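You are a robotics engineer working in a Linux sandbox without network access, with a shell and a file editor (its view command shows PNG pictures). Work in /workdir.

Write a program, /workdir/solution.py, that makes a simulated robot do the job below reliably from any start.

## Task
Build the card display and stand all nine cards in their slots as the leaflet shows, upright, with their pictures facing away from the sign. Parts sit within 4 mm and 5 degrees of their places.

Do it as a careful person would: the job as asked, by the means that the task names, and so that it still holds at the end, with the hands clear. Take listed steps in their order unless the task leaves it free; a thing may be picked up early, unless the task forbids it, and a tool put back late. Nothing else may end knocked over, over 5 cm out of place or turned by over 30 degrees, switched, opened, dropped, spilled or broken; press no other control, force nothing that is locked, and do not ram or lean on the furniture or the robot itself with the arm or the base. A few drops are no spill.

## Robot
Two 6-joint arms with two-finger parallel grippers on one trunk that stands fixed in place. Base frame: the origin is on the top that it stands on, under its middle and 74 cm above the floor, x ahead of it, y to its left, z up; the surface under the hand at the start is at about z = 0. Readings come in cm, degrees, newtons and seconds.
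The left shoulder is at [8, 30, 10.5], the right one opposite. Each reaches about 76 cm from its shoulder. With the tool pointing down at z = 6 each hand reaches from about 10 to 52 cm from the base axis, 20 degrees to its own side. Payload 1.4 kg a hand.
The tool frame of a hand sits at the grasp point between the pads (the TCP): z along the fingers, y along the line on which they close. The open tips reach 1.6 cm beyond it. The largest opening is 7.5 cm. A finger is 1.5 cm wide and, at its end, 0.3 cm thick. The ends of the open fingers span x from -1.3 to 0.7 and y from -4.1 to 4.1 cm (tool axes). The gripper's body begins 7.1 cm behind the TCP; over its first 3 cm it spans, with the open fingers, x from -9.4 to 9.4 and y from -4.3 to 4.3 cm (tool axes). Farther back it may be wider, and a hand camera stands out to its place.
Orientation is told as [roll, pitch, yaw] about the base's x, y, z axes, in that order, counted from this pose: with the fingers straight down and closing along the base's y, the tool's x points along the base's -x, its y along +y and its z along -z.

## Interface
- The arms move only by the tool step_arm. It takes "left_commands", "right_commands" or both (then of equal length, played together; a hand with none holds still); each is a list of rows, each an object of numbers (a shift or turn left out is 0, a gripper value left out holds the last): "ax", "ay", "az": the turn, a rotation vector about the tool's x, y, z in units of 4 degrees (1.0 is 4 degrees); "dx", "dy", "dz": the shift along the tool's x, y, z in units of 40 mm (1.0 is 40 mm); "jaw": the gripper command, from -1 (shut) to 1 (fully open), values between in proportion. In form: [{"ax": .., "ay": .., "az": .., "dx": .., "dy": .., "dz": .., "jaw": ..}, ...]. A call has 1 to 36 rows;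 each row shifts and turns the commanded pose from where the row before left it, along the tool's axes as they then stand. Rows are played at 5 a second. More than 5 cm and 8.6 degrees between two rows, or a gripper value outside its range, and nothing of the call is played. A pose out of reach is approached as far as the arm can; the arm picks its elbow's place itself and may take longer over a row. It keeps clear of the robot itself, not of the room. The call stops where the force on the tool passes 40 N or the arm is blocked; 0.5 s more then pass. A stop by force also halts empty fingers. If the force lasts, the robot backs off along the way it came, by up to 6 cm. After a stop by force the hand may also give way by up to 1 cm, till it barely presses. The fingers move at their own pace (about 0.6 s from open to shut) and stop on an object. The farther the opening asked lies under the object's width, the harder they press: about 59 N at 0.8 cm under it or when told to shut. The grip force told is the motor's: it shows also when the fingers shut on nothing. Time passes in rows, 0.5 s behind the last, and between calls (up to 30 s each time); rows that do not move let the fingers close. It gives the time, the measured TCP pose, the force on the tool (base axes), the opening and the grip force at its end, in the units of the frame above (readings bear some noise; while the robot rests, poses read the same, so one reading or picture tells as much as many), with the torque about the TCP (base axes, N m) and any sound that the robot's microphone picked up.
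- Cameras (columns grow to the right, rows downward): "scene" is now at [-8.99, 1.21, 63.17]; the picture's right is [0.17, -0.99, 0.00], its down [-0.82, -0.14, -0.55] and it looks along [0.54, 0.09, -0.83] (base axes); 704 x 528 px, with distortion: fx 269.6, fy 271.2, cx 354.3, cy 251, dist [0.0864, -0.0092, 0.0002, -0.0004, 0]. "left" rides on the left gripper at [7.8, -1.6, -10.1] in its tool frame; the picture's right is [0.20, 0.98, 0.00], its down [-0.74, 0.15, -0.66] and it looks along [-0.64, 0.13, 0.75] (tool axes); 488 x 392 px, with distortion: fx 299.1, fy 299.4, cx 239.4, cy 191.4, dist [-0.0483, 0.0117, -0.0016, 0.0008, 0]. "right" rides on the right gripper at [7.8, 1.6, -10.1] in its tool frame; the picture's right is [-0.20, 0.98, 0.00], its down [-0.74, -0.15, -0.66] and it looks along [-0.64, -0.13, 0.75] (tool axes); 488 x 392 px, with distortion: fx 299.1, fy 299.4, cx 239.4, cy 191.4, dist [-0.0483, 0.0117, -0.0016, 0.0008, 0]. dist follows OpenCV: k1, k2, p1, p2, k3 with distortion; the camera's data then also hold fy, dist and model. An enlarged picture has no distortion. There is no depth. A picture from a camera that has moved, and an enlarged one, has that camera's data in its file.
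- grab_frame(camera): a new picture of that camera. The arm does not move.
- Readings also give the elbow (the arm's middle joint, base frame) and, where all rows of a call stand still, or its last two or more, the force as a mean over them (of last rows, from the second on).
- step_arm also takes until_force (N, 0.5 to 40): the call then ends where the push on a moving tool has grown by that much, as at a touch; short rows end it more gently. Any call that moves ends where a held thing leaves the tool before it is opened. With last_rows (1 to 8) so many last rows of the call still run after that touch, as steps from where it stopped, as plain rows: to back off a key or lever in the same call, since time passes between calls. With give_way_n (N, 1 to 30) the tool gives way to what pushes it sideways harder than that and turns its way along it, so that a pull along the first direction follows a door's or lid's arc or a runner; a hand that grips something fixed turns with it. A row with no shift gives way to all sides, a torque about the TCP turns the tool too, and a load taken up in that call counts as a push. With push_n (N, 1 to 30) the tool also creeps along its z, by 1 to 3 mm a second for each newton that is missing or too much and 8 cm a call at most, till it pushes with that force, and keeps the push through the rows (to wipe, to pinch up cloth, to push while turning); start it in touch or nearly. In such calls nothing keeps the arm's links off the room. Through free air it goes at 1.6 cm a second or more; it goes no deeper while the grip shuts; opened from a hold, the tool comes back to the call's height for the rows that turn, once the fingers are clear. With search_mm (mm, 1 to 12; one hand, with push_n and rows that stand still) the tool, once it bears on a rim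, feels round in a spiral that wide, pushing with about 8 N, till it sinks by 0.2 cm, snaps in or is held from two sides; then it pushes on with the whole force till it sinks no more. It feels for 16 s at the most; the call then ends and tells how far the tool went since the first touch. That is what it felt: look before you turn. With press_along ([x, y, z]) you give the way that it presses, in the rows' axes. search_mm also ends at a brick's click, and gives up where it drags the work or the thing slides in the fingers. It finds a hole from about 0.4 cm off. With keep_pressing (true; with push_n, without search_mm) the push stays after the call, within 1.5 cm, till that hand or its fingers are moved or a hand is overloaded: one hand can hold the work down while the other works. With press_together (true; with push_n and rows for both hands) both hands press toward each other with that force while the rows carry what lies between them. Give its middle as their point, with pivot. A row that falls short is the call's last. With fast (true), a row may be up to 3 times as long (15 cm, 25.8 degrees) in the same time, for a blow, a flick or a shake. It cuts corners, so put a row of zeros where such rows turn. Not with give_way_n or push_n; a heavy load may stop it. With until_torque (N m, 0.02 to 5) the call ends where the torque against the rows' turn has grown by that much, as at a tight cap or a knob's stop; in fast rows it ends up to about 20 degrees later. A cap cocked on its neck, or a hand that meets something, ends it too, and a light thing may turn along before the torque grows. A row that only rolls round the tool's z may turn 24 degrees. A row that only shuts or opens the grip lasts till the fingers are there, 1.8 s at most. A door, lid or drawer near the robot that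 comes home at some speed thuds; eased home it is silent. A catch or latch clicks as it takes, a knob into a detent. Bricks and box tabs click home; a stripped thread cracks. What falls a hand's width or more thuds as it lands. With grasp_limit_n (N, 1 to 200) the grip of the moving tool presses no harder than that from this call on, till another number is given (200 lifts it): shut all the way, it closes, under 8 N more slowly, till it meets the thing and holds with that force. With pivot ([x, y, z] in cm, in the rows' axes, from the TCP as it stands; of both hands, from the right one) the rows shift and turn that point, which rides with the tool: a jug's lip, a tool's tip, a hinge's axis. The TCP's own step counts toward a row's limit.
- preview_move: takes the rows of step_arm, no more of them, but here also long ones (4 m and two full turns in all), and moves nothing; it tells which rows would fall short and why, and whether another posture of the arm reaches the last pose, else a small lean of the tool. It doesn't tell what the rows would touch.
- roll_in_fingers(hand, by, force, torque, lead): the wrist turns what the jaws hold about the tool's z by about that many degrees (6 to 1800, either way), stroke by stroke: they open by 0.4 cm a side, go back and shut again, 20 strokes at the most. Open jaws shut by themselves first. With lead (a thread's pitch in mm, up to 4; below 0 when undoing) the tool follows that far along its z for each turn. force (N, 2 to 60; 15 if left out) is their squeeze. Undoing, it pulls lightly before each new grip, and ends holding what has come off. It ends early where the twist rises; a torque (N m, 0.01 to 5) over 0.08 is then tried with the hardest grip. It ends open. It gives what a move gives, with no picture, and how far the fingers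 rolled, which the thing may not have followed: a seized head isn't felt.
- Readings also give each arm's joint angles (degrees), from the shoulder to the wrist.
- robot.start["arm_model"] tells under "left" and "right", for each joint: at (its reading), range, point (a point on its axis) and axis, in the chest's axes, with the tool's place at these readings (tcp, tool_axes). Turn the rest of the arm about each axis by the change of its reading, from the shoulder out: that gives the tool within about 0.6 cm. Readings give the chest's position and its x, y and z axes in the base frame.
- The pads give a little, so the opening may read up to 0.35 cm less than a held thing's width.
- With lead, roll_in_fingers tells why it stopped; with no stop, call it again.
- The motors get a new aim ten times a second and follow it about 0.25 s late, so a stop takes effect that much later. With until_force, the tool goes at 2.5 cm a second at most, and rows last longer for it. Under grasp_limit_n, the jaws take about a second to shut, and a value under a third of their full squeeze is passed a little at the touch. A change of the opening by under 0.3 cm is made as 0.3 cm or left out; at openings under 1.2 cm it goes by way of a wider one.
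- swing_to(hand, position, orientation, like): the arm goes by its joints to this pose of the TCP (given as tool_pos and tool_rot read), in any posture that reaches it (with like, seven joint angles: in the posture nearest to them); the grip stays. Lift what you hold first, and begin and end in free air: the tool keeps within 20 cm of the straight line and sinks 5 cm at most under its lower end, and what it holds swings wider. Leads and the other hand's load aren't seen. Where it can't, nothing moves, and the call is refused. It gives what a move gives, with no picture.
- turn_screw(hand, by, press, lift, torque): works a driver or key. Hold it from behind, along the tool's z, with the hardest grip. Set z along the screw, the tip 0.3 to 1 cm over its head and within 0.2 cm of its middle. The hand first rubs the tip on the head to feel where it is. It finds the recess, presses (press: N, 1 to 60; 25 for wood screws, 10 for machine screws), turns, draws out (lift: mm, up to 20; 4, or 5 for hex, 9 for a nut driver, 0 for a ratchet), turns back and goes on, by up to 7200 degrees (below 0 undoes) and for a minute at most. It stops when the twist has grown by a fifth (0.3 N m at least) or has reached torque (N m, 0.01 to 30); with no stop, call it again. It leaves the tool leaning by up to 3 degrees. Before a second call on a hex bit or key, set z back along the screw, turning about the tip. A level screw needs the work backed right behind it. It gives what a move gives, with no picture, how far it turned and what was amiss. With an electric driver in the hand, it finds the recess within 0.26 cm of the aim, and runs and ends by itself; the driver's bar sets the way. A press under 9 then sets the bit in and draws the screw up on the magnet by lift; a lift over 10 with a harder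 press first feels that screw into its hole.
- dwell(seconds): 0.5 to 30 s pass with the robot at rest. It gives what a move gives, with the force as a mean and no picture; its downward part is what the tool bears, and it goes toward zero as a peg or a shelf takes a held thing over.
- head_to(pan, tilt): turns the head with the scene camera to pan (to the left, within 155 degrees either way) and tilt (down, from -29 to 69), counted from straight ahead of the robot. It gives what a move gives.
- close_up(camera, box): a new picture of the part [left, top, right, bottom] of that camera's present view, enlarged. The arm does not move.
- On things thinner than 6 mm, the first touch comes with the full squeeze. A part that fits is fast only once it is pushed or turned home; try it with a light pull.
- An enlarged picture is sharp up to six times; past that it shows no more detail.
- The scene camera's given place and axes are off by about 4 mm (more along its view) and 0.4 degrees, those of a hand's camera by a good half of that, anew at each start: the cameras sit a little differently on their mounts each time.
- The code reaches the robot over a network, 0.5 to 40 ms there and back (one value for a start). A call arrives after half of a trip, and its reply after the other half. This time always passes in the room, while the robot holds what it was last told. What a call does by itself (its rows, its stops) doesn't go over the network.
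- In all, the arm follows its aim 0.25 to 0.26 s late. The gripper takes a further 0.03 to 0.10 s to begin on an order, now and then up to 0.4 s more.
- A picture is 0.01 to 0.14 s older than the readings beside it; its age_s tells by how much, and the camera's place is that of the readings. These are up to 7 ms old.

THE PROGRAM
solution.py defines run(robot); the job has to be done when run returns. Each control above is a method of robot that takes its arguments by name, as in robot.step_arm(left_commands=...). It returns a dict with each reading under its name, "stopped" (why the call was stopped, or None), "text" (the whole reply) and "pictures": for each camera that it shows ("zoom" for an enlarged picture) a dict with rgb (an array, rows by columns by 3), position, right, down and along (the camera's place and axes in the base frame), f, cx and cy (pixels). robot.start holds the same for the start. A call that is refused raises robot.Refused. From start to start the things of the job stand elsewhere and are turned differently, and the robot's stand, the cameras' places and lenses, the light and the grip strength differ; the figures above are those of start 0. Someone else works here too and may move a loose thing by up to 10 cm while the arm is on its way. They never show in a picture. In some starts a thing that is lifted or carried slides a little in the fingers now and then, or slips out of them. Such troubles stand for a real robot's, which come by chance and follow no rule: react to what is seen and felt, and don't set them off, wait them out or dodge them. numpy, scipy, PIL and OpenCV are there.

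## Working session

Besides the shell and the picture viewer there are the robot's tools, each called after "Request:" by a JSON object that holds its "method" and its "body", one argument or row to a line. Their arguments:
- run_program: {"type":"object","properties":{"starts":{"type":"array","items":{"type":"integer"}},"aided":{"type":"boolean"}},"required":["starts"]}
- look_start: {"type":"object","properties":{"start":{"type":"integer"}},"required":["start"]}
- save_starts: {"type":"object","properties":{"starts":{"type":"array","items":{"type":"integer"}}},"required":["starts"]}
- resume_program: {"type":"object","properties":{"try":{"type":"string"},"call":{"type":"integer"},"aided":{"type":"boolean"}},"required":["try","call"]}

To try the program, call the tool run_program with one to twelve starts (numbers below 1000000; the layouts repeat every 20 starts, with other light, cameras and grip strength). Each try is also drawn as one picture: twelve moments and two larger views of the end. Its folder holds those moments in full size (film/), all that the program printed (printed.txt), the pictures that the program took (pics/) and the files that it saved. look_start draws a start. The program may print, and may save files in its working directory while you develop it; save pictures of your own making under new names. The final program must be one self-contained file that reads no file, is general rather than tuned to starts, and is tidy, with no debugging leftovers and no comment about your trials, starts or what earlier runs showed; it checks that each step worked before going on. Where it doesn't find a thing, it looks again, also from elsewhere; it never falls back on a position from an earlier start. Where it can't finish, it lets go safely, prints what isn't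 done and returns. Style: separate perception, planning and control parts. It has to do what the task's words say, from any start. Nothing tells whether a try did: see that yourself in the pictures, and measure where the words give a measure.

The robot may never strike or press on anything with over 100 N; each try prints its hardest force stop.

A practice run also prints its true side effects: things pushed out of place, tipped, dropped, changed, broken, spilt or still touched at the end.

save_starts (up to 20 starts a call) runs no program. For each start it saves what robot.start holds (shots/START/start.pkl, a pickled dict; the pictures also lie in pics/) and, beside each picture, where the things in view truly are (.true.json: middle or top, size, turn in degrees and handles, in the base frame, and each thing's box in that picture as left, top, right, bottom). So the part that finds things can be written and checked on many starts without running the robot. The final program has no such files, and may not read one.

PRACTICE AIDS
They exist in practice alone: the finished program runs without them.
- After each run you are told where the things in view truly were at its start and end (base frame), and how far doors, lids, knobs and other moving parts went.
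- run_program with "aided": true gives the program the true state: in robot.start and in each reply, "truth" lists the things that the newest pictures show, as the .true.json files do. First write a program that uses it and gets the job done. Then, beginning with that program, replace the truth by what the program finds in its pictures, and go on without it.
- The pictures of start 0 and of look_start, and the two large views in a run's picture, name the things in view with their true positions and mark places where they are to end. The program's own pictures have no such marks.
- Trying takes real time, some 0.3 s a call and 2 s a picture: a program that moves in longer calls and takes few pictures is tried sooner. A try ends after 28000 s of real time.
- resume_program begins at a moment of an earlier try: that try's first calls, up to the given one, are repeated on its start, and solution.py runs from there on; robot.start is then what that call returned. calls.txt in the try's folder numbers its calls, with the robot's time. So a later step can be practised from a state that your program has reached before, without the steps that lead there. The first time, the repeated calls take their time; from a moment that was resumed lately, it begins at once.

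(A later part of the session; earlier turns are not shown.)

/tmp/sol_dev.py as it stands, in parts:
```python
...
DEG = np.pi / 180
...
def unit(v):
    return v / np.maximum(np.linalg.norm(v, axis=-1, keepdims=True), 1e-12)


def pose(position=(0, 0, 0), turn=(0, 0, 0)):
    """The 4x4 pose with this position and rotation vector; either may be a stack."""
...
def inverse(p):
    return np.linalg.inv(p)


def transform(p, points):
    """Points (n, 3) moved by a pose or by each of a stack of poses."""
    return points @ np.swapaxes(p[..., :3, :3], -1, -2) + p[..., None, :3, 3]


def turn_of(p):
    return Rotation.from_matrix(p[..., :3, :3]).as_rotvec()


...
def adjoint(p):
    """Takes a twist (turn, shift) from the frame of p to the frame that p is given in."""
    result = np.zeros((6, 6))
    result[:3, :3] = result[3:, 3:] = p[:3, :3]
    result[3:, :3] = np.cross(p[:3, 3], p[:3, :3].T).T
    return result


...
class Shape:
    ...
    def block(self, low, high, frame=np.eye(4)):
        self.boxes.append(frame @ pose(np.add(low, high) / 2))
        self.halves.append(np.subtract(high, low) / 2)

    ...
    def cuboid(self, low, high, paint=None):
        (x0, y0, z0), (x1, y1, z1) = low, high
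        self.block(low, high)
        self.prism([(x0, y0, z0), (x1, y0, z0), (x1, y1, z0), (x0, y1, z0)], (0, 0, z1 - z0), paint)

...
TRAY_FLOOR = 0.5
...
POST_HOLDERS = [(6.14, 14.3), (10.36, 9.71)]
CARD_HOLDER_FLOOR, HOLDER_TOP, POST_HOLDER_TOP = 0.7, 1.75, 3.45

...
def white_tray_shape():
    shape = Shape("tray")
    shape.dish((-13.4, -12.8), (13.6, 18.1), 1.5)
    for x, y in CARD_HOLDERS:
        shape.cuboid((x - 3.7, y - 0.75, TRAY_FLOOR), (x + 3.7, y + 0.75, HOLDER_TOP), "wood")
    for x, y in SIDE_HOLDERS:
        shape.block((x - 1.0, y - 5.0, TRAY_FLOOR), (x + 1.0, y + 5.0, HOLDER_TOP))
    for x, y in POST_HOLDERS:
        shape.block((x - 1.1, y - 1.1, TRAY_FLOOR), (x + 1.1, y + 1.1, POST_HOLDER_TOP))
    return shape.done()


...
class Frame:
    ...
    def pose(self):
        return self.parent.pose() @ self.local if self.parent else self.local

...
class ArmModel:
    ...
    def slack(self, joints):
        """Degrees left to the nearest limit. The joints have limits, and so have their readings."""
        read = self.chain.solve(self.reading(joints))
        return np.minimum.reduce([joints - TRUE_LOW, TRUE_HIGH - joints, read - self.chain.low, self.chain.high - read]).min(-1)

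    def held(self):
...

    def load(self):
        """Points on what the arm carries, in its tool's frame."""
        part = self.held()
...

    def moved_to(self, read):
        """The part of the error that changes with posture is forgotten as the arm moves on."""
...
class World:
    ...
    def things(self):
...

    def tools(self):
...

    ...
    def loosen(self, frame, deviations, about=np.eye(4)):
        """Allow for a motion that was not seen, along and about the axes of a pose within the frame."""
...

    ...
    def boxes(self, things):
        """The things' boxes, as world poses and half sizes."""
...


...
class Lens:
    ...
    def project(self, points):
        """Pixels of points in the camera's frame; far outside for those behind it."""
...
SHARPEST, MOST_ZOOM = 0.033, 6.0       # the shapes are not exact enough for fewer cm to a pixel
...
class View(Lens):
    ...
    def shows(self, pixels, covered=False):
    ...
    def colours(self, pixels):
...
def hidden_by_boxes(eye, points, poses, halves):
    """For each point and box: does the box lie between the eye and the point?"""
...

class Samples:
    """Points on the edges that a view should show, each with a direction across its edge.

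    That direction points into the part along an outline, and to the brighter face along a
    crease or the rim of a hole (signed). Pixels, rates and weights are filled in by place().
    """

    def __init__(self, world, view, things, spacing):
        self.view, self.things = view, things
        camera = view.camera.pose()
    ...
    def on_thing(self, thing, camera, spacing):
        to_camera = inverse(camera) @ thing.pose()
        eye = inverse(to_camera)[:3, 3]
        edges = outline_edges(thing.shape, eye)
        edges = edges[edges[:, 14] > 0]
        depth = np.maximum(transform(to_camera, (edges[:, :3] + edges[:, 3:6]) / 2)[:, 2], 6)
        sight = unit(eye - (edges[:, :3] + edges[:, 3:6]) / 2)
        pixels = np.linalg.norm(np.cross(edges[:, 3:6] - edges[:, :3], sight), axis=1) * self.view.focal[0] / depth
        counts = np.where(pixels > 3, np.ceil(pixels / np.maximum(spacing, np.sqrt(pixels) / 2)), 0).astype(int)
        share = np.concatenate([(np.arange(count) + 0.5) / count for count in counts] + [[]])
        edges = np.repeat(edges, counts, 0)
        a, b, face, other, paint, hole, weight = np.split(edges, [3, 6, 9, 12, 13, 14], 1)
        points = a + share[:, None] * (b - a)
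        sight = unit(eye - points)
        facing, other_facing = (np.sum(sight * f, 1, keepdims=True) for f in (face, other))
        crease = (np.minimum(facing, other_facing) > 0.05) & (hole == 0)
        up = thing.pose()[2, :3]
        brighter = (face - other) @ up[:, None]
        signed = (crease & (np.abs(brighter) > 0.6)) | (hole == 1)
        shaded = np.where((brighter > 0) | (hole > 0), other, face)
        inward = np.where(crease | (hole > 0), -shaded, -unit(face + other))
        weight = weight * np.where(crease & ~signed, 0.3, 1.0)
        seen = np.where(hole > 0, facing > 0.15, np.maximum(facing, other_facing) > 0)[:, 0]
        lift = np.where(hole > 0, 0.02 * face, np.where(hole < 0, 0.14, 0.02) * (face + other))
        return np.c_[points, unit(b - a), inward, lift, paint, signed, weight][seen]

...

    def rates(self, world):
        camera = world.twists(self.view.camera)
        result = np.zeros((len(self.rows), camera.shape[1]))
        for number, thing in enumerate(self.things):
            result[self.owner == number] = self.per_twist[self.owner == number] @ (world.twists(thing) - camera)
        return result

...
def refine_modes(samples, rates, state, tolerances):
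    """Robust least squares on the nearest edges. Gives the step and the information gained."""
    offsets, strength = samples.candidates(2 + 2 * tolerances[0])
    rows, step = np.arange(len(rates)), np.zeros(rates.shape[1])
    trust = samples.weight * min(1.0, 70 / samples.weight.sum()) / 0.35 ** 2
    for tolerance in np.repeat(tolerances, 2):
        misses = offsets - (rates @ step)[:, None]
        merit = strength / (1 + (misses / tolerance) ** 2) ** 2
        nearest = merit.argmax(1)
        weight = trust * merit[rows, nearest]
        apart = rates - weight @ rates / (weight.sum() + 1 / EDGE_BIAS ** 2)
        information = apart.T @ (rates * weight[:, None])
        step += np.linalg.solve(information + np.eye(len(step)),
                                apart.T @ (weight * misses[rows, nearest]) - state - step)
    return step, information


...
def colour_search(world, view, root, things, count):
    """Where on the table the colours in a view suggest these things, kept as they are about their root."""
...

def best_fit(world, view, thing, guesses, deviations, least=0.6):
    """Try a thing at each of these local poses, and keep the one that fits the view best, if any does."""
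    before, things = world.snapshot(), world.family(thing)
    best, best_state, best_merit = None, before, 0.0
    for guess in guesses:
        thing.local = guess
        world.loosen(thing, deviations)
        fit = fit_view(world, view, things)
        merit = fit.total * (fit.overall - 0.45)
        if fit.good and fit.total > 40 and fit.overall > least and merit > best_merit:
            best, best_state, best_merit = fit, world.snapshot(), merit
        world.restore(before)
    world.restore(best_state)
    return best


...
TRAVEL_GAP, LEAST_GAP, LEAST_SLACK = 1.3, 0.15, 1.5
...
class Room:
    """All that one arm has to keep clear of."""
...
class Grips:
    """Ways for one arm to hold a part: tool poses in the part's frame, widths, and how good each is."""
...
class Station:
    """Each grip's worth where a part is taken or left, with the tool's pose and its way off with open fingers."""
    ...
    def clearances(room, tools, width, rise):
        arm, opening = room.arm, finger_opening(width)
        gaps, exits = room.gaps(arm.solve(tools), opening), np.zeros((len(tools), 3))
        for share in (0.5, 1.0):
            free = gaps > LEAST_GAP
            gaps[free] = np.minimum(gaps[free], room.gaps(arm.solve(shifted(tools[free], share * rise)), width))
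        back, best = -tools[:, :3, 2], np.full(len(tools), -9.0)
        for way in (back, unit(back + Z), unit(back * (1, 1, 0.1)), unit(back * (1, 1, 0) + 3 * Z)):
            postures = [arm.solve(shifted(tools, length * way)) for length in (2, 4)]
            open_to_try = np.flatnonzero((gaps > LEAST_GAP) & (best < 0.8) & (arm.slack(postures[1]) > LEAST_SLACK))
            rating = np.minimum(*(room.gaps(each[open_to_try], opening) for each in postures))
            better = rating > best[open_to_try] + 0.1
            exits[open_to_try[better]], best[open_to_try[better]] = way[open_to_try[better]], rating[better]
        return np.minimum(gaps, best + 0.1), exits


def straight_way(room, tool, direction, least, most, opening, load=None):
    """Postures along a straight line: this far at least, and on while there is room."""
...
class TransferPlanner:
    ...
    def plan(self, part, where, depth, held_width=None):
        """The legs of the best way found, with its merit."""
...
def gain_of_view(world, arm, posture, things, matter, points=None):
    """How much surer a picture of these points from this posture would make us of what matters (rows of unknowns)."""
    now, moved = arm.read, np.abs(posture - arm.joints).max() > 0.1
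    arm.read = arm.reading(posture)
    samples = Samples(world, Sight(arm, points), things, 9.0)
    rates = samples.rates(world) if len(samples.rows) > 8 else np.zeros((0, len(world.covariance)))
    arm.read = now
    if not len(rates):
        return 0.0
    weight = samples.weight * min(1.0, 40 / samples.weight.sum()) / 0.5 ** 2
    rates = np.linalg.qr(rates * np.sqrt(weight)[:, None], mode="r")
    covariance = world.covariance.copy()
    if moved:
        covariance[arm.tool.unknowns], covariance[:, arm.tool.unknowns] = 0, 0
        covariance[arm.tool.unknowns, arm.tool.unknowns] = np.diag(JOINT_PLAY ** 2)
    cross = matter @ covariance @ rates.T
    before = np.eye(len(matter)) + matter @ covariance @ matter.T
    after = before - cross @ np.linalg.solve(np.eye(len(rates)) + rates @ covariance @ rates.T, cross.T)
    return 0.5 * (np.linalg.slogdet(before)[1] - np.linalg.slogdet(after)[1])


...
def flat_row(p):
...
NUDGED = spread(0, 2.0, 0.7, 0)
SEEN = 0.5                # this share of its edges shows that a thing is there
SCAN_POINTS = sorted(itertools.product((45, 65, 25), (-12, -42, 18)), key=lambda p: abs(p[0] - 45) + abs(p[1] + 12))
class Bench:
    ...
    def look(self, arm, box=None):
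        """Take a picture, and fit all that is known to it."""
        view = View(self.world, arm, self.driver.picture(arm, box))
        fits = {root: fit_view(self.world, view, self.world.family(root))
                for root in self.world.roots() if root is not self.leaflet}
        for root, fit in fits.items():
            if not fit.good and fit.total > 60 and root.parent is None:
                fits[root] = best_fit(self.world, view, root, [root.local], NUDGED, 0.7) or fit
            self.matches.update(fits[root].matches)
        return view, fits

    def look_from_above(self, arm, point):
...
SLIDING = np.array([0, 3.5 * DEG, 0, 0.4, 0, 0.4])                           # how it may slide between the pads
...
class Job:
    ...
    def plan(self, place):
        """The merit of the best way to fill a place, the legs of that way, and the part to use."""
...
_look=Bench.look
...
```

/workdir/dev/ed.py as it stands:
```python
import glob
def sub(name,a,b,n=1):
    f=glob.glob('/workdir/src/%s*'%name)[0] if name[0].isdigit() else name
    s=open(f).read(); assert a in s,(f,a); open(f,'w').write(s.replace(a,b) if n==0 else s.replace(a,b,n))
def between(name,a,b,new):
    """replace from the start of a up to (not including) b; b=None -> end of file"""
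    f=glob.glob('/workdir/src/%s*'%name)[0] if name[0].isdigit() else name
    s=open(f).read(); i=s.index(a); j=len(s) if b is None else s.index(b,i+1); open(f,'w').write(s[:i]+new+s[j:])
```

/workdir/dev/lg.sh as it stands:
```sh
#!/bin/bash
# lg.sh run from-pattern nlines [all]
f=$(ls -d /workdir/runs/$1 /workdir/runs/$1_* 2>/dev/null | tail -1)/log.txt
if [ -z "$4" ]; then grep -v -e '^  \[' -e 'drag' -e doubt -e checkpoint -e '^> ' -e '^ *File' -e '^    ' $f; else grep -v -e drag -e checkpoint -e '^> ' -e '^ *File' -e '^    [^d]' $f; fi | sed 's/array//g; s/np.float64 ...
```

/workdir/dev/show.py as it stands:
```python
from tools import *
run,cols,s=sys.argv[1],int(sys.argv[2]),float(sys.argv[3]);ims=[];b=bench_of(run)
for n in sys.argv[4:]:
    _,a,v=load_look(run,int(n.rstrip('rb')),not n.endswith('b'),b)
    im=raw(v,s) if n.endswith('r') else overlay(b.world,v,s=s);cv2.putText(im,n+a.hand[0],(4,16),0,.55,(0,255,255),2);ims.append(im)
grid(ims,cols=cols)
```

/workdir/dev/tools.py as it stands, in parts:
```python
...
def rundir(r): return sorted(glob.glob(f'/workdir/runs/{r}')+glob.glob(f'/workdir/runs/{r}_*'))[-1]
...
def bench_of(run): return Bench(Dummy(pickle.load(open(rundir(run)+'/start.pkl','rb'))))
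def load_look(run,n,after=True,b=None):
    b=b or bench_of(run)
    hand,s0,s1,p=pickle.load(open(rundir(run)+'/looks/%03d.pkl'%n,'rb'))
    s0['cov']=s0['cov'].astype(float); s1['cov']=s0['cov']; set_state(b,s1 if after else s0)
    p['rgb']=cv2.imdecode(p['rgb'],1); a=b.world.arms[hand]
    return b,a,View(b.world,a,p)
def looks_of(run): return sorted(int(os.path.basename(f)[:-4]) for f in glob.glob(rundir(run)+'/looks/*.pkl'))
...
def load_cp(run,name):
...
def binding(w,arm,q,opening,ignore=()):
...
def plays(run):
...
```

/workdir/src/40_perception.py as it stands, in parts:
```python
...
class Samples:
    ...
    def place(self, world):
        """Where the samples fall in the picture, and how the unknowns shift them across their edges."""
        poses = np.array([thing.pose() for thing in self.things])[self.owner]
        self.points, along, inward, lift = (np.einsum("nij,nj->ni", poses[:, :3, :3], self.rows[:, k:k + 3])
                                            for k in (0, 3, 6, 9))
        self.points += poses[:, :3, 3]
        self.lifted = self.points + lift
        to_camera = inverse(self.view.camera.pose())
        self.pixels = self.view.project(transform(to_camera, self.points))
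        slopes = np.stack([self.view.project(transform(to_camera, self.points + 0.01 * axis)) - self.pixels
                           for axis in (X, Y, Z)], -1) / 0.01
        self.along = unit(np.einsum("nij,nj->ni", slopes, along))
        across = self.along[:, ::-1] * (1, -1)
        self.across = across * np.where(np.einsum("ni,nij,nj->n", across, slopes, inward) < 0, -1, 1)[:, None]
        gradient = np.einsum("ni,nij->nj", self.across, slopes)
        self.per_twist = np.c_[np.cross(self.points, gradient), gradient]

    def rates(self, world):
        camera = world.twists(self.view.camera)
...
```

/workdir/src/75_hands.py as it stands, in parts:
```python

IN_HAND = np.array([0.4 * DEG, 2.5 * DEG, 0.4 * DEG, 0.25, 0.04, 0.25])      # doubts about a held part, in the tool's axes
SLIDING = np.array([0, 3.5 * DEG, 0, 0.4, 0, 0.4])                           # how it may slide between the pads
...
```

View /workdir/view/a.png

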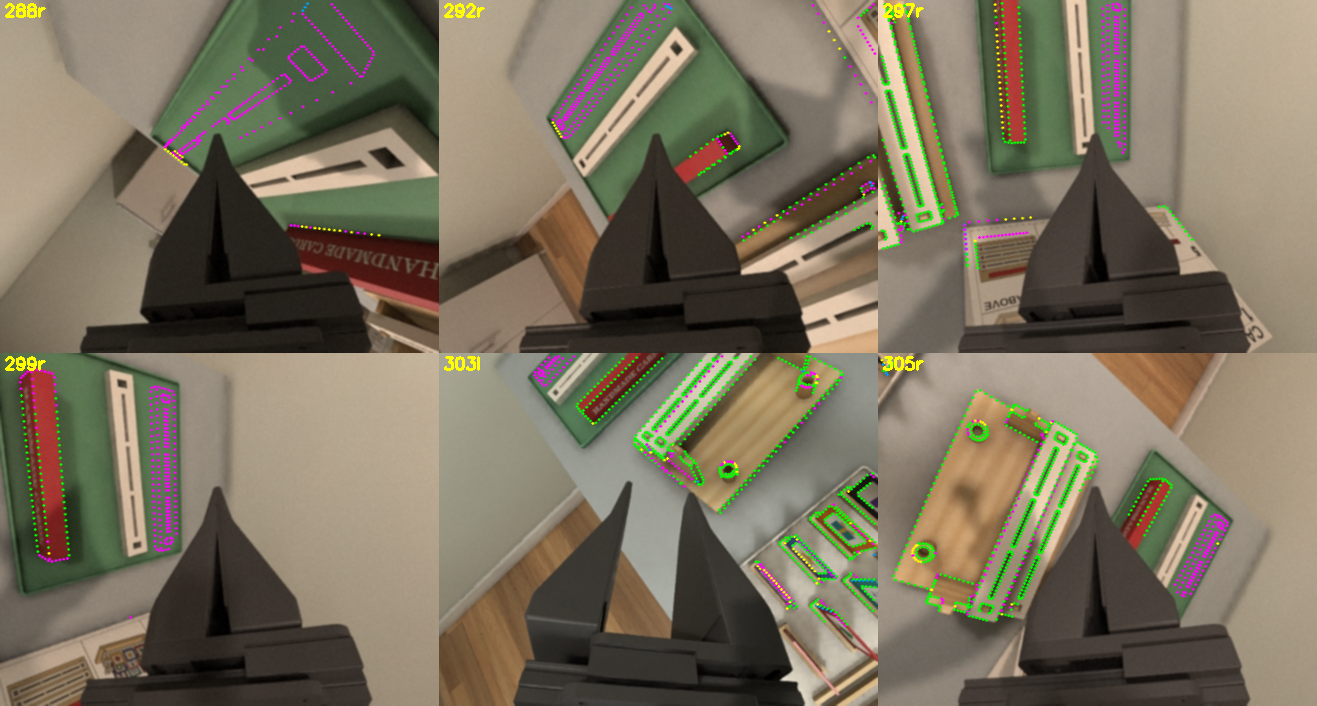

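```bash
cd /workdir/dev; grep -a 'look.*green\|^> \|rake' ../runs/037_start18/log.txt | cut -c1-100 | sed -n '/take/,$p' | head -32; cat > /tmp/t.py <<'EOF'
import sys; sys.path.insert(0,'/workdir/dev')
from tools import *
for run in ['037_start%d'%k for k in (1,2,11,12,14,15,17,18)]:
  b=bench_of(run); col={}
  for n in looks_of(run)[:26]:
    _,a,v=load_look(run,n,True,b)
    for t in [b.base,b.sign,b.green_tray]+b.shelves+b.cards[1:2]:
        if t not in b.world.things(): continue
        sp=t.shape.spots; sp=sp[sp[:,4]>0]; P=transform(t.pose(),sp[:,:3]); c=v.camera.pose(); px=v.project(transform(inverse(c),P))
        ok=v.shows(px)&~hidden_by_boxes(c[:3,3],P+.3*unit(c[:3,3]-P),*b.world.boxes(b.world.things())).any(1)
        if ok.any(): col.setdefault((a.hand,t.shape.paint),[]).append(v.colours(px[None,ok])[0])
  for h in ('right','left'):
    print(run[4:],h[0],' '.join('%s %s'%(p,np.median(np.vstack(col[h,p]),0).astype(int)) for p in ('wood','cream','sign','mat','red') if (h,p) in col))
b,a,v=load_look('037_start18',299)
sh=b.shelves[2] if b.shelves[2].parent is b.green_tray else None; sh=[s for s in b.shelves if s.parent is b.green_tray][0]
print([(flat_row(p)/[1,1,DEG],s) for p,s in colour_search(b.world,v,sh,[sh],4)])
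EOF
python3 /tmp/t.py
```

```text
> take t=24
  [128] look right z1.0 base 76/1.00 green tray 155/0.81 side 52/0.82
  [130] look right z1.4 base 139/0.71 green tray 91/0.92 side 56/0.87
  [131] look right z1.5 base 146/0.69 green tray 98/0.94 side 66/0.85
  [133] look left z4.0 base 104/0.82 green tray 129/0.92 side 147/0.46X
  [134] look left z2.7 base 240/0.65 green tray 165/0.99 side 134/0.63
  [151] look right z1.0 base 159/0.57 green tray 70/0.74 side 21/0.67
  [152] look left z4.0 base 108/0.79 green tray 137/0.95 side 132/0.95
  [155] look right z1.0 base 232/0.66 green tray 138/0.66
> fill t=29
> take t=29
> hand_over t=29
  [169] look left z1.0 base 134/0.89 white tray 455/0.92 green tray 140/0.96 side 71/0.89
  [184] look right z1.0 green tray 222/0.62 side 65/0.90
  [186] look right z2.2 base 35/0.91 green tray 113/0.83 side 121/0.85
  [202] look right z1.0 base 72/0.66X green tray 88/0.85 side 51/0.80
  [203] look right z2.2 base 94/0.64 green tray 73/0.60 side 97/0.75
  [206] look right z1.0 base 86/0.82 green tray 108/0.71
> fill t=33
> take t=33
  [209] look right z1.0 base 45/0.89 green tray 518/0.90
  [216] look right z1.0 green tray 240/0.75 shelf 140/0.86
  [219] look right z1.0 base 123/0.72 white tray 23/0.92 green tray 109/0.91 shelf 140/0.77
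  [221] look right z1.0 base 115/0.78 white tray 20/0.93 green tray 118/0.95 shelf 140/0.73
  [233] look right z1.0 base 103/0.83 green tray 70/0.97 shelf 124/0.75
  [236] look right z1.0 base 304/0.91 white tray 48/0.89 green tray 202/0.92
> fill t=36
rake 892 gap 0.79 slack 14.4 swing 20 [ 0.47  0.57 -0.68]
  [239] look right z1.0 base 67/0.87 green tray 407/0.87
  [252] look right z1.0 green tray 403/0.59
  raked [ 0.01 -0.01  0.  ] [ -0.21  -1.77 -17.34] [ -0.39  -2.36 -19.  ]
> take t=38
start1 r wood [184 156 110] cream [195 187 167] sign [152  54  52] mat [66 91 66] red [83 30 27]
start1 l wood [150 129  91] cream [143 139 125] sign [111  51  47] mat [54 75 54] red [68 13 13]
start2 r wood [157 138 103] cream [179 178 167] sign [139  49  49] mat [58 84 64] red [80 24 23]
start2 l wood [171 150 111] cream [165 165 153] sign [130  48  48] mat [65 89 69] red [56 13 12]
start11 r wood [205 165 114] cream [213 193 167] sign [167  54  50] mat [77 99 69] red [102  29  24]
start11 l wood [210 177 122] cream [201 192 167] sign [160  61  53] mat [ 83 110  77] red [91 22 19]
start12 r wood [196 170 127] cream [213 208 191] sign [172  61  61] mat [71 99 75] red [91 27 26]
start12 l wood [214 187 141] cream [197 194 180] sign [165  64  62] mat [ 83 112  84] red [115  28  29]
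start14 r wood [182 150 108] cream [197 183 164] sign [153  51  49] mat [67 89 65] red [81 22 19]
start14 l wood [185 156 113] cream [175 163 147] sign [143  69  62] mat [69 96 69] red [81 21 19]
start15 r wood [223 184 132] cream [236 223 198] sign [185  62  60] mat [ 86 111  80] red [92 24 22]
start15 l wood [239 191 134] cream [235 209 183] sign [188  69  60] mat [ 93 122  83] red [101  24  21]
start17 r wood [172 139  99] cream [180 165 144] sign [142  45  41] mat [60 79 56] red [72 19 14]
start17 l wood [191 154 106] cream [184 166 143] sign [148  51  46] mat [71 95 65] red [114  22  22]
start18 r wood [205 161 110] cream [219 195 167] sign [164  53  48] mat [78 96 67] red [81 21 18]
start18 l wood [202 171 123] cream [197 186 166] sign [153  65  58] mat [ 78 109  79]
[(array([ 85., -39.,  35.]), np.float64(0.8994494733356295)), (array([  85.,  -39., -145.]), np.float64(0.8994494733356295)), (array([  88.,  -39., -155.]), np.float64(0.8976139908745177)), (array([ 88., -39.,  25.]), np.float64(0.8976139908745177))]
```

```bash
cd /workdir/dev; grep -a 'look.*green\|^> \|rake' ../runs/037_start18/log.txt | cut -c1-100 | sed -n '/raked/,$p' | sed -n 2,12p; python3 - <<'EOF'
import sys; sys.path.insert(0,'/workdir/dev')
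from tools import *
ns=[n for n in looks_of('037_start18') if 236<n<288]; print(ns)
import os; os.system('python3 show.py 037_start18 4 0.65 '+' '.join(map(str,ns[:4]+ns[-4:])))
EOF
```

```text
> take t=38
  [254] look right z1.0 green tray 378/0.86
  [263] look right z1.0 green tray 133/0.85 shelf 137/0.84
  [266] look right z1.0 base 76/0.73 white tray 82/0.82 green tray 51/0.98 shelf 138/0.77
  [279] look right z1.0 base 120/0.79 green tray 62/0.96 shelf 120/0.75
  [282] look right z1.0 base 339/0.92 white tray 103/0.80 green tray 82/0.98
> fill t=40
rake 568 gap 0.95 slack 13.3 swing 31 [ 0.6   0.27 -0.75]
> fill t=41
rake 582 gap 0.85 slack 14.5 swing 31 [ 0.6   0.3  -0.75]
  [288] look right z1.0 green tray 217/0.08X
[239, 252, 254, 263, 266, 279, 282]
```

View /workdir/view/a.png

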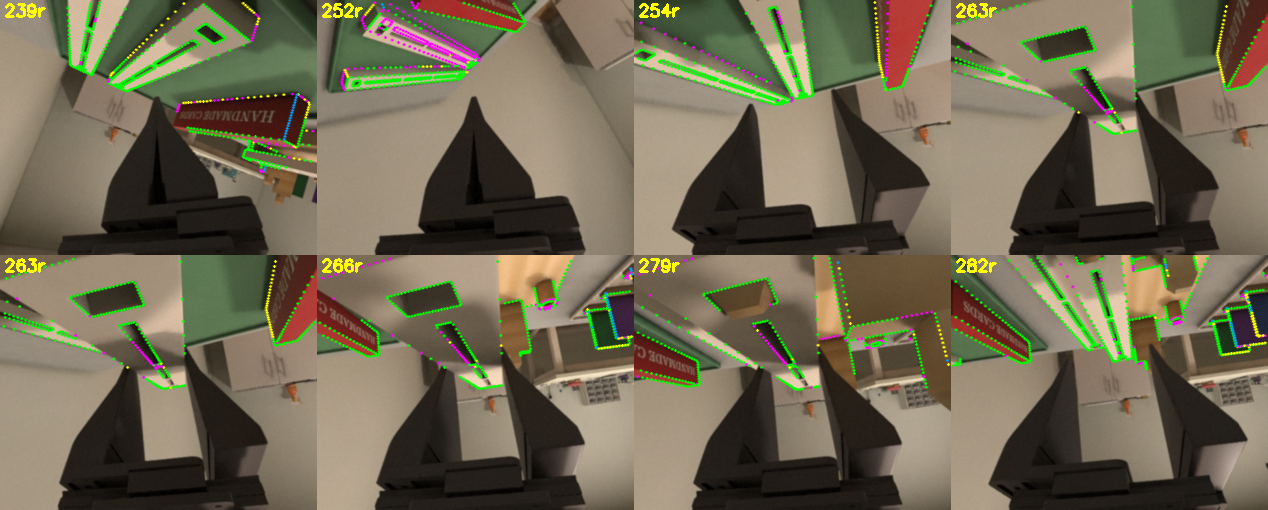

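```bash
cd /workdir; for r in 12 14 15 17; do echo "== $r"; dev/lg.sh 037_start$r . 3000 all | grep -a -B4 -A3 'Astray the s[hi][eg]' | cut -c1-130; done; dev/lg.sh 037_start11 . 3000 | grep -a -B2 'Astray' | cut -c1-130 | head -12
```

```text
== 12
 [523] look right z1.0 base 435/0.92 white tray 313/0.70 green tray 15/0.18X
placed left post 0.81 [0.01 -0.01 0.08] [0.1 0.4 -0. ]
plan sign -4.03 [('right', ([0. , 0. , 3.7]), ([-0.74, -0. , -0.67])), ('left', ([6. , 0. , 2.2]), ([0., 0., 1.])), ('right', ([0.
 [526] look right z1.0 base 73/0.96 green tray 90/0.04X
TROUBLE Astray the sign is not where it should be
 [530] look right z1.0 base 132/0.93 green tray 82/0.08X
 [532] look right z1.0 green tray 97/0.08X
 [534] look right z1.0 base 683/0.91 green tray 86/0.08X
== 14
 [253] look right z1.0 green tray 166/0.92 shelf 133/0.84X
 in hand shelf 0.0 [-0. -0. 0.] [-0. -0. 0.]
 [254] look right z1.0 green tray 164/0.93 shelf 132/0.86X
 in hand shelf 0.0 [-0. 0. -0.] [0. 0. 0.]
TROUBLE Astray the shelf is not where it should be
plan middle shelf -0.40 [('right', ([-3.55, 0. , 2.2 ]), ([0.67, -0. , -0.74]))]
 [258] look right z1.0 base 76/0.67 white tray 75/0.81 green tray 47/0.98 shelf 132/0.76
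 in hand shelf 0.75 [-0.23 -0.05 0.01] [-1.88 -0.32 1.31]
== 15
placed front shelf 0.99 [-0.01 -0.02 -0.07] [0.5 -0. -0. ]
plan middle shelf -3.38 [('right', ([-7. , 0. , 2.25]), ([0.67, 0. , -0.74]))]
rake 704 gap 1.00 slack 15.0 swing 20 [0.47 0.43 -0.77]
 [244] look right z1.0 base 116/0.22X green tray 392/0.19X
TROUBLE Astray the shelf is not where it should be
 [248] look right z1.0 base 218/0.16X green tray 353/0.18X
 [250] look right z1.0 base 155/0.98 green tray 313/0.88
plan middle shelf -3.39 [('right', ([-7. , 0. , 2.25]), ([0.67, 0. , -0.74]))]
== 17
 [345] look right z1.0 green tray 55/0.83 shelf 136/0.87X
 in hand shelf 0.0 [-0. -0. -0.] [-0. -0. -0.]
 [346] look right z1.0 green tray 55/0.83 shelf 136/0.88X
 in hand shelf 0.0 [0. -0. -0.] [-0. 0. -0.]
TROUBLE Astray the shelf is not where it should be
plan middle shelf -0.40 [('right', ([-3.65, 0. , 2.15]), ([0.68, -0. , -0.74]))]
 [350] look right z1.0 base 75/0.72 white tray 91/0.70 green tray 44/0.98 shelf 142/0.75
 in hand shelf 0.75 [-0.14 -0.08 0.16] [-1.76 -0.3 1.28]
 approach left side way 12 moved [0.02 0.01 0.01] match 0.87
 closed 2.14 of 0.9
TROUBLE Astray the side is not where it should be
--
 approach left side way 12 moved [-0. 0.01 -0.01] match 0.90
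 closed 2.14 of 0.9
TROUBLE Astray the side is not where it should be
--
 approach left side way 12 moved [0. 0. -0.] match 0.82
 closed 2.14 of 0.9
TROUBLE Astray the side is not where it should be
```

```bash
cd /workdir; dev/lg.sh 037_start17 'plan yellow' 52 all | cut -c1-120
```

```text
plan yellow card -0.75 [('right', ([0. , 0. , 7.3]), ([0.41, 0. , -0.91]))]
 [567] look right z1.0 white tray 394/0.78
 doubt 0.24
 approach right yellow card way 20 moved [-0. 0. 0.] match 0.74
 closed 0.16 of 0.24
 [574] look right z1.0 white tray 208/0.76 yellow card 61/0.75
 in hand yellow card 0.75 [-0.02 -0.05 0.54] [0.54 -3.39 -0.13]
 [578] look right z1.0 base 382/0.90 yellow card 60/0.73
 in hand yellow card 0.72 [-0.08 -0.02 0.15] [-0.03 0.34 0.1 ]
 doubt 2.86
 [580] look right z1.5 base 411/0.77 yellow card 50/0.72
 doubt 2.10
 [582] look left z2.2 base 387/0.63 yellow card 45/0.28X
 doubt 2.15
 [584] look left z2.1 base 334/0.70 yellow card 60/0.17X
 doubt 2.15
 [586] look left z2.5 base 243/0.83 yellow card 56/0.40X
 lined up yellow card 0 False aim [0. 0.] [-0.09 0.09 1.29] [0.8 0.2 0.3]
 sink 0.0 [-0.2 0.15 0.56] [0.9 0.3 0.3] [0.58 0.54]
 sink 0.0 [-0.2 0.18 0.48] [0.6 -0.1 0.3] [0.47 0.48]
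 sink 4.0 [-0.24 0.15 0.4 ] [0.7 -0.1 0.4] [0.4 0.41]
 [601] look right z1.0 base 414/0.84 yellow card 38/0.74
 in hand yellow card 0.73 [-0.04 -0. -0.08] [-0.01 0.55 0. ]
 doubt 1.19
 [602] look left z2.5 base 245/0.87 yellow card 52/0.76X
 doubt 1.19
 [603] look right z1.4 base 398/0.75 yellow card 46/0.78
 doubt 0.81
 seen [-0.22 0.28 0.73] [0.9 0.5 0.6] [0.76 0.7 ]
 sink 0.0 [-0.01 0.28 0.68] [0.5 -0. 0.6] [0.68 0.68]
 sink 10.0 [-0.11 0.26 0.52] [0.5 0.2 0.6] [0.53 0.51]
 [607] look right z1.0 base 409/0.85 yellow card 37/0.78
 in hand yellow card 0.77 [0.02 -0. 0.01] [-0.01 0.16 -0. ]
 doubt 1.19
 [608] look left z2.5 base 246/0.84 yellow card 50/0.77X
 doubt 1.19
 [609] look right z1.4 base 398/0.73 yellow card 47/0.75
 doubt 0.70
 seen [-0.08 0.22 0.93] [0.6 0. 0.6] [0.93 0.93]
 lined up yellow card 1 True aim [0. 0.] [-0. -0. 1.53] [0.4 0.5 0. ]
 sink 0.0 [-0.21 0.02 0.98] [0.7 1. 0. ] [1.04 0.93]
 sink 0.0 [-0.3 -0.04 0.7 ] [0.6 0.8 -0. ] [0.75 0.66]
 sink 0.0 [-0.28 -0.06 0.71] [0.4 0.5 -0.1] [0.74 0.68]
 sink 4.0 [-0.3 -0.03 0.68] [0.4 0.8 0. ] [0.72 0.64]
 [621] look right z1.0 base 418/0.79 yellow card 37/0.82
 in hand yellow card 0.82 [-0.05 0. -0.17] [-0.01 -0.03 -0.01]
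 doubt 0.87
 seen [-0.28 0. 1.06] [0.5 0.7 0.2] [1.1 1.02]
 lined up yellow card 2 False aim [0. 0.] [-0.07 0.01 1.7 ] [0.9 0.9 0.6]
 sink 0.0 [-0.19 0.01 1.04] [1. 1.3 0.7] [1.11 0.96]
 sink 0.0 [-0.2 -0.04 0.92] [0.9 1. 0.7] [0.98 0.86]
 sink 4.0 [-0.24 -0.04 0.83] [1.1 1.3 0.7] [0.91 0.76]
```

```bash
cd /workdir/dev; python3 show.py 037_start17 3 0.9 574b 574 580 582 586 602
```

```text
(no output)
```

View /workdir/view/a.png

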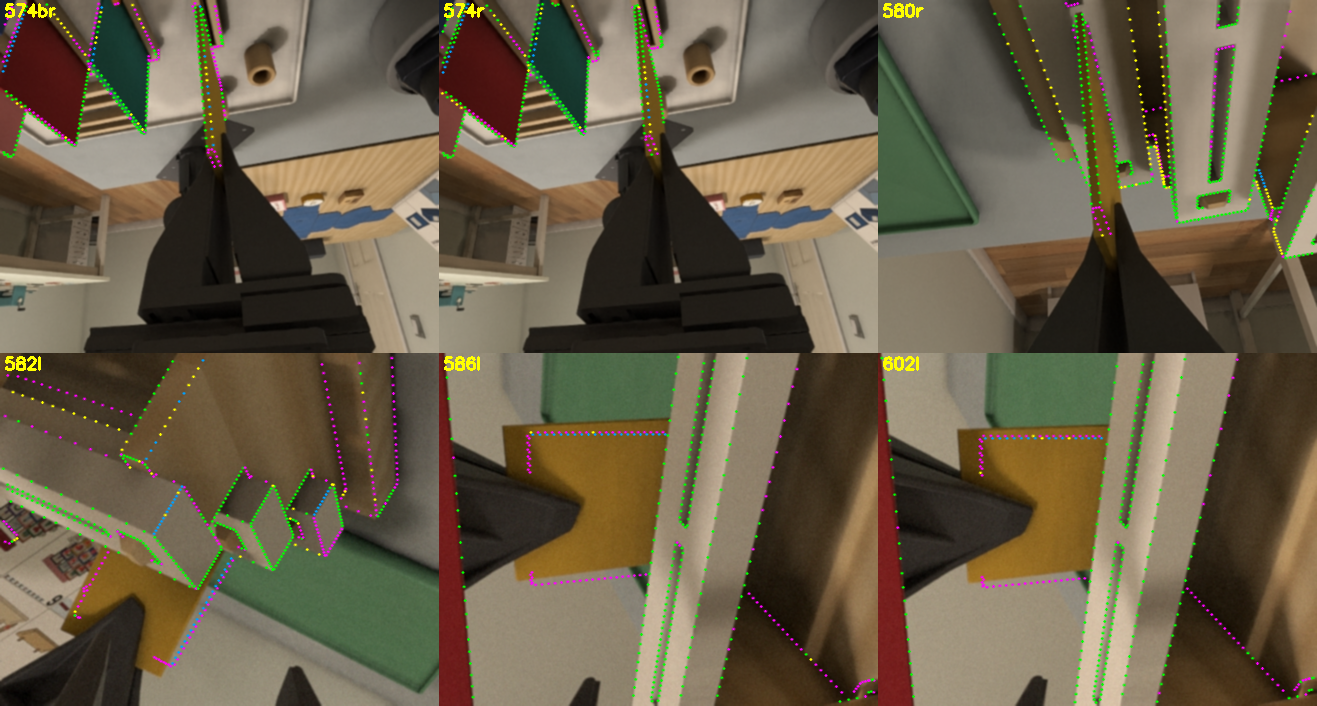

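```bash
cd /workdir/dev; cat > /tmp/e1.py <<'EOF'
import sys; sys.path.insert(0,'/workdir/dev')
from ed import *
sub('20','0.7, 1.75, 3.45','0.7, 1.85, 3.25')
sub('20','shape.cuboid((x - 3.7, y - 0.75, TRAY_FLOOR), (x + 3.7, y + 0.75, HOLDER_TOP), "wood")','shape.cuboid((x - 3.7, y - 0.78, TRAY_FLOOR), (x + 3.7, y + 0.78, HOLDER_TOP), "wood")')
sub('20','''        shape.block((x - 1.0, y - 5.0, TRAY_FLOOR), (x + 1.0, y + 5.0, HOLDER_TOP))''','''        shape.block((x - 1.1, y - 5.0, TRAY_FLOOR), (x + 1.1, y + 5.0, HOLDER_TOP))''')
sub('50','''        for share in (0.5, 1.0):
            free = gaps > LEAST_GAP''','''        for share in (0.0, 0.5, 1.0):
            free = gaps > LEAST_GAP''')
sub('40','''        edges = np.repeat(edges, counts, 0)
''','''        edges, numbers = np.repeat(edges, counts, 0), np.repeat(np.arange(len(edges)), counts)
''')
sub('40','paint, signed, weight][seen]','paint, signed, weight, numbers][seen]')
sub('40','''    def rates(self, world):
        camera = world.twists''','''    def trust(self):
        """The inverse of each sample's variance. Samples on one edge share that edge's error."""
        _, edge, counts = np.unique(1000 * self.owner + self.rows[:, 15], return_inverse=True, return_counts=True)
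        shared = counts[edge] / 2 * SHAPE_ERROR ** 2 * np.sum(self.per_twist[:, 3:] ** 2, 1)
        return self.weight / (PIXEL_ERROR ** 2 * max(1.0, self.weight.sum() / 70) + shared)

    def rates(self, world):
        camera = world.twists''')
sub('40','''class Samples:
''','''PIXEL_ERROR, SHAPE_ERROR = 0.35, 0.03


class Samples:
''')
sub('40','''    trust = samples.weight * min(1.0, 70 / samples.weight.sum()) / 0.35 ** 2
''','''    trust = samples.trust()
''')
sub('50','''    weight = samples.weight * min(1.0, 40 / samples.weight.sum()) / 0.5 ** 2
    rates = np.linalg.qr(rates * np.sqrt(weight)[:, None], mode="r")''','''    rates = np.linalg.qr(rates * np.sqrt(samples.trust() / 2)[:, None], mode="r")''')
sub('40','def best_fit(world, view, thing, guesses, deviations, least=0.6):','def best_fit(world, view, thing, guesses, deviations, least=0.6, about=np.eye(4)):')
sub('40','''        world.loosen(thing, deviations)
        fit = fit_view''','''        world.loosen(thing, deviations, about)
        fit = fit_view''')
sub('40','if fit.good and fit.total > 40 and','if fit.good and fit.total > 30 and')
sub('70','''                fits[root] = best_fit(self.world, view, root, [root.local], NUDGED, 0.7) or fit
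''','''                fits[root] = best_fit(self.world, view, root, [root.local], NUDGED, 0.7) or fit
            elif not fit.good and fit.total > 30 and root.parent:
                fits[root] = best_fit(self.world, view, root, [root.local], SLIPPED, 0.65, inverse(root.local)) or fit
''')
sub('70','''SEEN = 0.5 ''','''SLIPPED = np.array([1.2 * DEG, 7 * DEG, 1.2 * DEG, 0.8, 0.08, 0.8])      # doubts about a held part that does not fit
SEEN = 0.5 ''')
EOF
python3 /tmp/e1.py; cat > chain.py <<'EOF'
"""replay saved pictures in order through the present filter"""
from tools import *
import sol_dev
class Feed:
    def __init__(s,b): s.b=b
def replay(run,ns,before=None,b=None):
    b,a,v=load_look(run,ns[0],False)
    for n in ns:
        hand,s0,s1,p=pickle.load(open(rundir(run)+'/looks/%03d.pkl'%n,'rb')); p['rgb']=cv2.imdecode(p['rgb'],1)
        for h,arm in b.world.arms.items(): arm.moved_to(s0['arms'][h][0]); arm.opening=s0['arms'][h][1]
        if before: before(b,n)
        b.driver.picture=lambda *a,**k:p
        v,fits=sol_dev._look(b,b.world.arms[hand])
        yield b,n,hand,v,fits
def sd_in_hand(b,part):
    r=adjoint(part.local); return np.sqrt(np.diag(r@b.world.covariance[part.unknowns,part.unknowns]@r.T))/[DEG,DEG,DEG,1,1,1]
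EOF
cat > /tmp/t.py <<'EOF'
import sys; sys.path.insert(0,'/workdir/dev')
from chain import *
def go(run,ns,loosen):
  first=None
  def before(b,n):
    if n in loosen: p=b.right.held(); b.world.loosen(p,SLIDING,inverse(p.local))
  first=load_look(run,ns[0],False)[0].right.held().local
  for b,n,hand,v,fits in replay(run,ns,before):
    p=b.right.held(); d=p.local@inverse(first); f=fits[p]
    print(n,hand[0],'%d/%.2f'%(f.total,f.overall),f.good,d[:3,3],turn_of(d)/DEG,sd_in_hand(b,p))
go('037_start17',[574,578,580,582,584,586,601,602],[578])
go('037_start14',[253,254,258],[])
EOF
python3 /tmp/t.py
```

```text
574 r 61/0.80 True [ 0.07 -0.02  0.01] [ 0.33 -1.58  0.04] [0.24 2.1  0.32 0.18 0.03 0.28]
578 r 61/0.79 True [-0.1  -0.02 -0.21] [ 0.32 -1.31  0.09] [0.2  1.66 0.27 0.16 0.03 0.27]
580 r 76/0.77 True [-0.11 -0.02 -0.22] [ 0.31 -1.14  0.09] [0.19 1.16 0.24 0.12 0.03 0.26]
582 l 44/0.77 True [-0.15 -0.02 -0.17] [ 0.28 -0.58  0.06] [0.16 0.33 0.23 0.03 0.02 0.05]
584 l 62/0.86 True [-0.15 -0.02 -0.17] [ 0.27 -0.55  0.09] [0.15 0.29 0.22 0.03 0.02 0.04]
586 l 55/0.91 True [-0.16 -0.02 -0.17] [ 0.28 -0.5   0.07] [0.15 0.25 0.22 0.03 0.02 0.04]
601 r 59/0.87 True [-0.15 -0.02 -0.19] [ 0.28 -0.53  0.08] [0.14 0.24 0.21 0.03 0.02 0.04]
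602 l 51/0.88 True [-0.27 -0.02 -0.11] [ 0.18 -0.2   0.05] [0.88 0.45 0.84 0.05 0.08 0.05]
253 r 132/0.44 False [ 0. -0.  0.] [-0. -0. -0.] [0.4  4.3  0.4  0.47 0.04 0.47]
254 r 132/0.45 False [-0.  0. -0.] [ 0. -0.  0.] [0.4  4.3  0.4  0.47 0.04 0.47]
258 r 132/0.65 True [-0.24 -0.04  0.01] [-1.22 -0.38  0.77] [0.62 0.15 0.63 0.04 0.03 0.07]
```

```bash
cd /workdir/dev; python3 show.py 037_start14 2 1.3 253 258; dev=1; ../dev/lg.sh 037_start14 'placed front' 14 all
```

```text
placed front shelf 0.95 [0.01 0.02 -0.01] [0.6 0.1 -0.1]
plan middle shelf -2.93 [('right', ([-3.5 , 0. , 2.25]), ([0.67, 0. , -0.74]))]
 [247] look right z1.0 green tray 402/0.94
 doubt 0.23
 approach right shelf way 20 moved [0.01 -0. -0. ] match 0.93
 closed 3.55 of 3.6
 [253] look right z1.0 green tray 166/0.92 shelf 133/0.84X
 in hand shelf 0.0 [-0. -0. 0.] [-0. -0. 0.]
 [254] look right z1.0 green tray 164/0.93 shelf 132/0.86X
 in hand shelf 0.0 [-0. 0. -0.] [0. 0. 0.]
TROUBLE Astray the shelf is not where it should be
plan middle shelf -0.40 [('right', ([-3.55, 0. , 2.2 ]), ([0.67, -0. , -0.74]))]
 [258] look right z1.0 base 76/0.67 white tray 75/0.81 green tray 47/0.98 shelf 132/0.76
 in hand shelf 0.75 [-0.23 -0.05 0.01] [-1.88 -0.32 1.31]
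```

View /workdir/view/a.png

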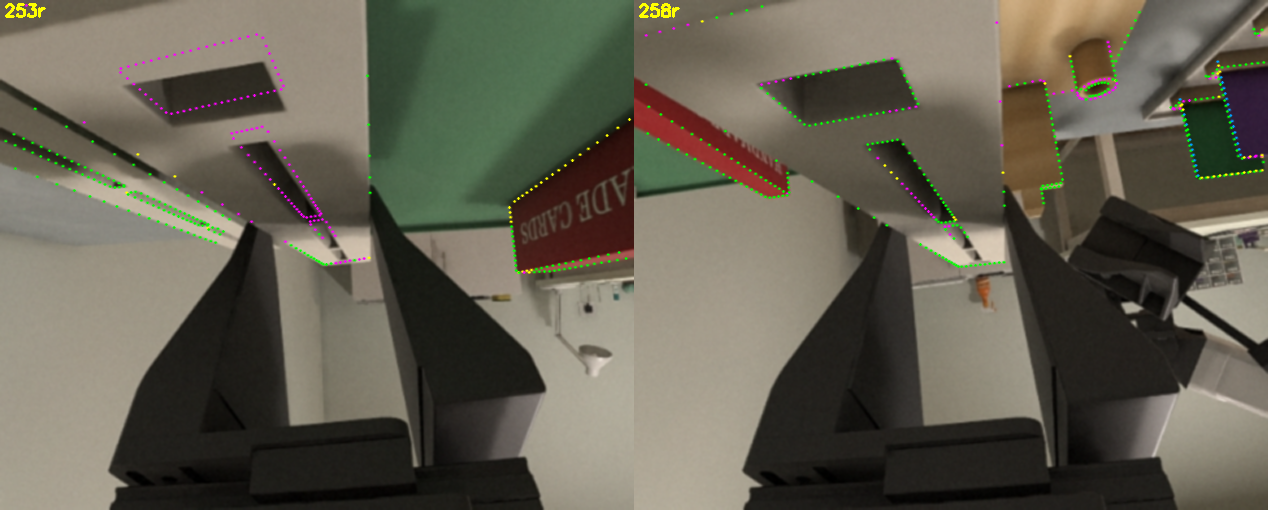

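```bash
cd /workdir/dev; cat > /tmp/e1.py <<'EOF'
import sys; sys.path.insert(0,'/workdir/dev')
from ed import *
sub('40','''        gradient = np.einsum("ni,nij->nj", self.across, slopes)
''','''        gradient = np.einsum("ni,nij->nj", self.across, slopes)
        strides = np.maximum(1, SHARPEST * np.linalg.norm(gradient, axis=1, keepdims=True))     # close by, pixels are too fine
        self.across, gradient = self.across * strides, gradient / strides
''')
sub('75','IN_HAND = np.array([0.4 * DEG, 2.5 * DEG, 0.4 * DEG,','IN_HAND = np.array([0.7 * DEG, 2.0 * DEG, 0.7 * DEG,')
EOF
python3 /tmp/e1.py; cat > /tmp/t.py <<'EOF'
import sys; sys.path.insert(0,'/workdir/dev')
from chain import *
def go(run,ns,loosen):
  first=load_look(run,ns[0],False)[0].right.held().local
  for b,n,hand,v,fits in replay(run,ns):
    p=b.right.held(); d=p.local@inverse(first); f=fits[p]
    print(n,hand[0],'%d/%.2f'%(f.total,f.overall),f.good,d[:3,3],turn_of(d)/DEG,sd_in_hand(b,p))
go('037_start14',[253,254,258],[]); go('037_start17',[345,346,350],[])
for p in plays('037_start15'):
    if 238<=p['n']<=250: print(p['n'],p['by'],p['q'],p['c'][-1]-p['q'],p['text'][:0])
import glob
run='037_start14'; name=sorted(glob.glob(rundir(run)+'/cp_fill*'),key=lambda f:int(f.split('fill')[1][:-4]))[-1].split('cp_')[1][:-4]
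b=load_cp(run,name); j=b.job; pl=[p for p in j.places if p.name=='green card'][0]
print([p.name for p in j.places if not p.part])
pl=[p for p in j.places if p.name=='purple card'][0]
m,legs,part=j.plan(pl); leg=legs[0]; arm=leg.arm
st=Station(Room(b.world,arm,[part],other_arm=False),part.shape,part.pose(),part.depth,Grips(leg.grip[None],np.array([leg.width]),np.zeros(1)))
way=straight_way(Room(b.world,arm,other_arm=False),st.tools[0],st.exits[0],4,9,2.24)
print(len(way),way[-1],arm.joints,arm.opening,b.left.joints)
print(binding(b.world,arm,way[-1],2.24),binding(b.world,arm,arm.joints,arm.opening),arm.slack(arm.joints),arm.slack(way[-1]))
EOF
python3 /tmp/t.py; python3 show.py 037_start15 3 0.9 244 248 250;  ../dev/lg.sh 037_start14 'placed red' 4 all
```

```text
253 r 132/0.62 True [-0.19 -0.01 -0.08] [-0.2  -0.06 -0.01] [0.31 0.13 0.3  0.04 0.02 0.07]
254 r 130/0.64 True [-0.19 -0.01 -0.08] [-0.31 -0.07  0.07] [0.29 0.09 0.28 0.03 0.02 0.05]
258 r 130/0.63 True [-0.2  -0.02 -0.07] [-0.4  -0.09  0.14] [0.28 0.08 0.27 0.02 0.02 0.04]
345 r 136/0.69 True [-0.08 -0.04  0.05] [-0.19 -0.14 -0.03] [0.3  0.14 0.29 0.04 0.02 0.07]
346 r 135/0.66 True [-0.08 -0.04  0.05] [-0.31 -0.15  0.05] [0.29 0.1  0.28 0.03 0.02 0.05]
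350 r 135/0.70 True [-0.09 -0.04  0.06] [-0.42 -0.17  0.14] [0.27 0.08 0.27 0.03 0.02 0.05]
240 glide<withdraw [  0.09   4.14 101.79  49.82  62.2  -46.83] [ 0.13 -1.16  0.32 -0.26 -0.41  0.4 ] 
243 follow<go [ -14.88   54.49   37.78   67.02   58.06 -101.35] [-0.34 -2.04  1.47 -1.34 -0.78 -0.48] 
247 follow<go [ -4.41  -0.79  94.25  48.48  92.88 -61.79] [ 0.24 -0.08 -1.95  0.17  0.29  0.4 ] 
249 follow<go [  7.18  -5.64 105.26  32.58 106.77 -69.74] [ 0.17 -0.51  0.18 -0.05  0.25 -0.35] 
['green card', 'pink card', 'purple card', 'orange card', 'teal card', 'black card']
plan purple card -1.60 [('right', array([2.4, 0. , 5.7]), array([ 0.59,  0.  , -0.81]))]
10 [ 47.29  52.45  43.75  82.61  53.23 -87.3 ] [-11.12  -1.6  100.32  60.71  53.42 -54.94] 2.26 [ 79.6   17.61  76.    41.37 122.66  91.67]
[(np.float64(-6.34), 'round', (np.int64(1), np.int64(49))), (np.float64(0.99), 'purple card', 58), (np.float64(1.03), 'side', 45), (np.float64(1.44), 'shelf', 45)] [(np.float64(3.09), 'red card', 48), (np.float64(4.57), 'leaflet', 45), (np.float64(5.04), 'round', (np.int64(0), np.int64(65))), (np.float64(7.37), 'shelf', 48)] 25.92125921456571 3.1491689615642287
placed red card 0.88 [-0. -0.03 0.02] [0.5 -0.1 -0.3]
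plan purple card -1.60 [('right', ([2.4, 0. , 5.7]), ([0.59, 0. , -0.81]))]
TROUBLE Trouble the right arm finds no way
plan purple card -1.60 [('right', ([2.4, 0. , 5.7]), ([0.59, 0. , -0.81]))]
```

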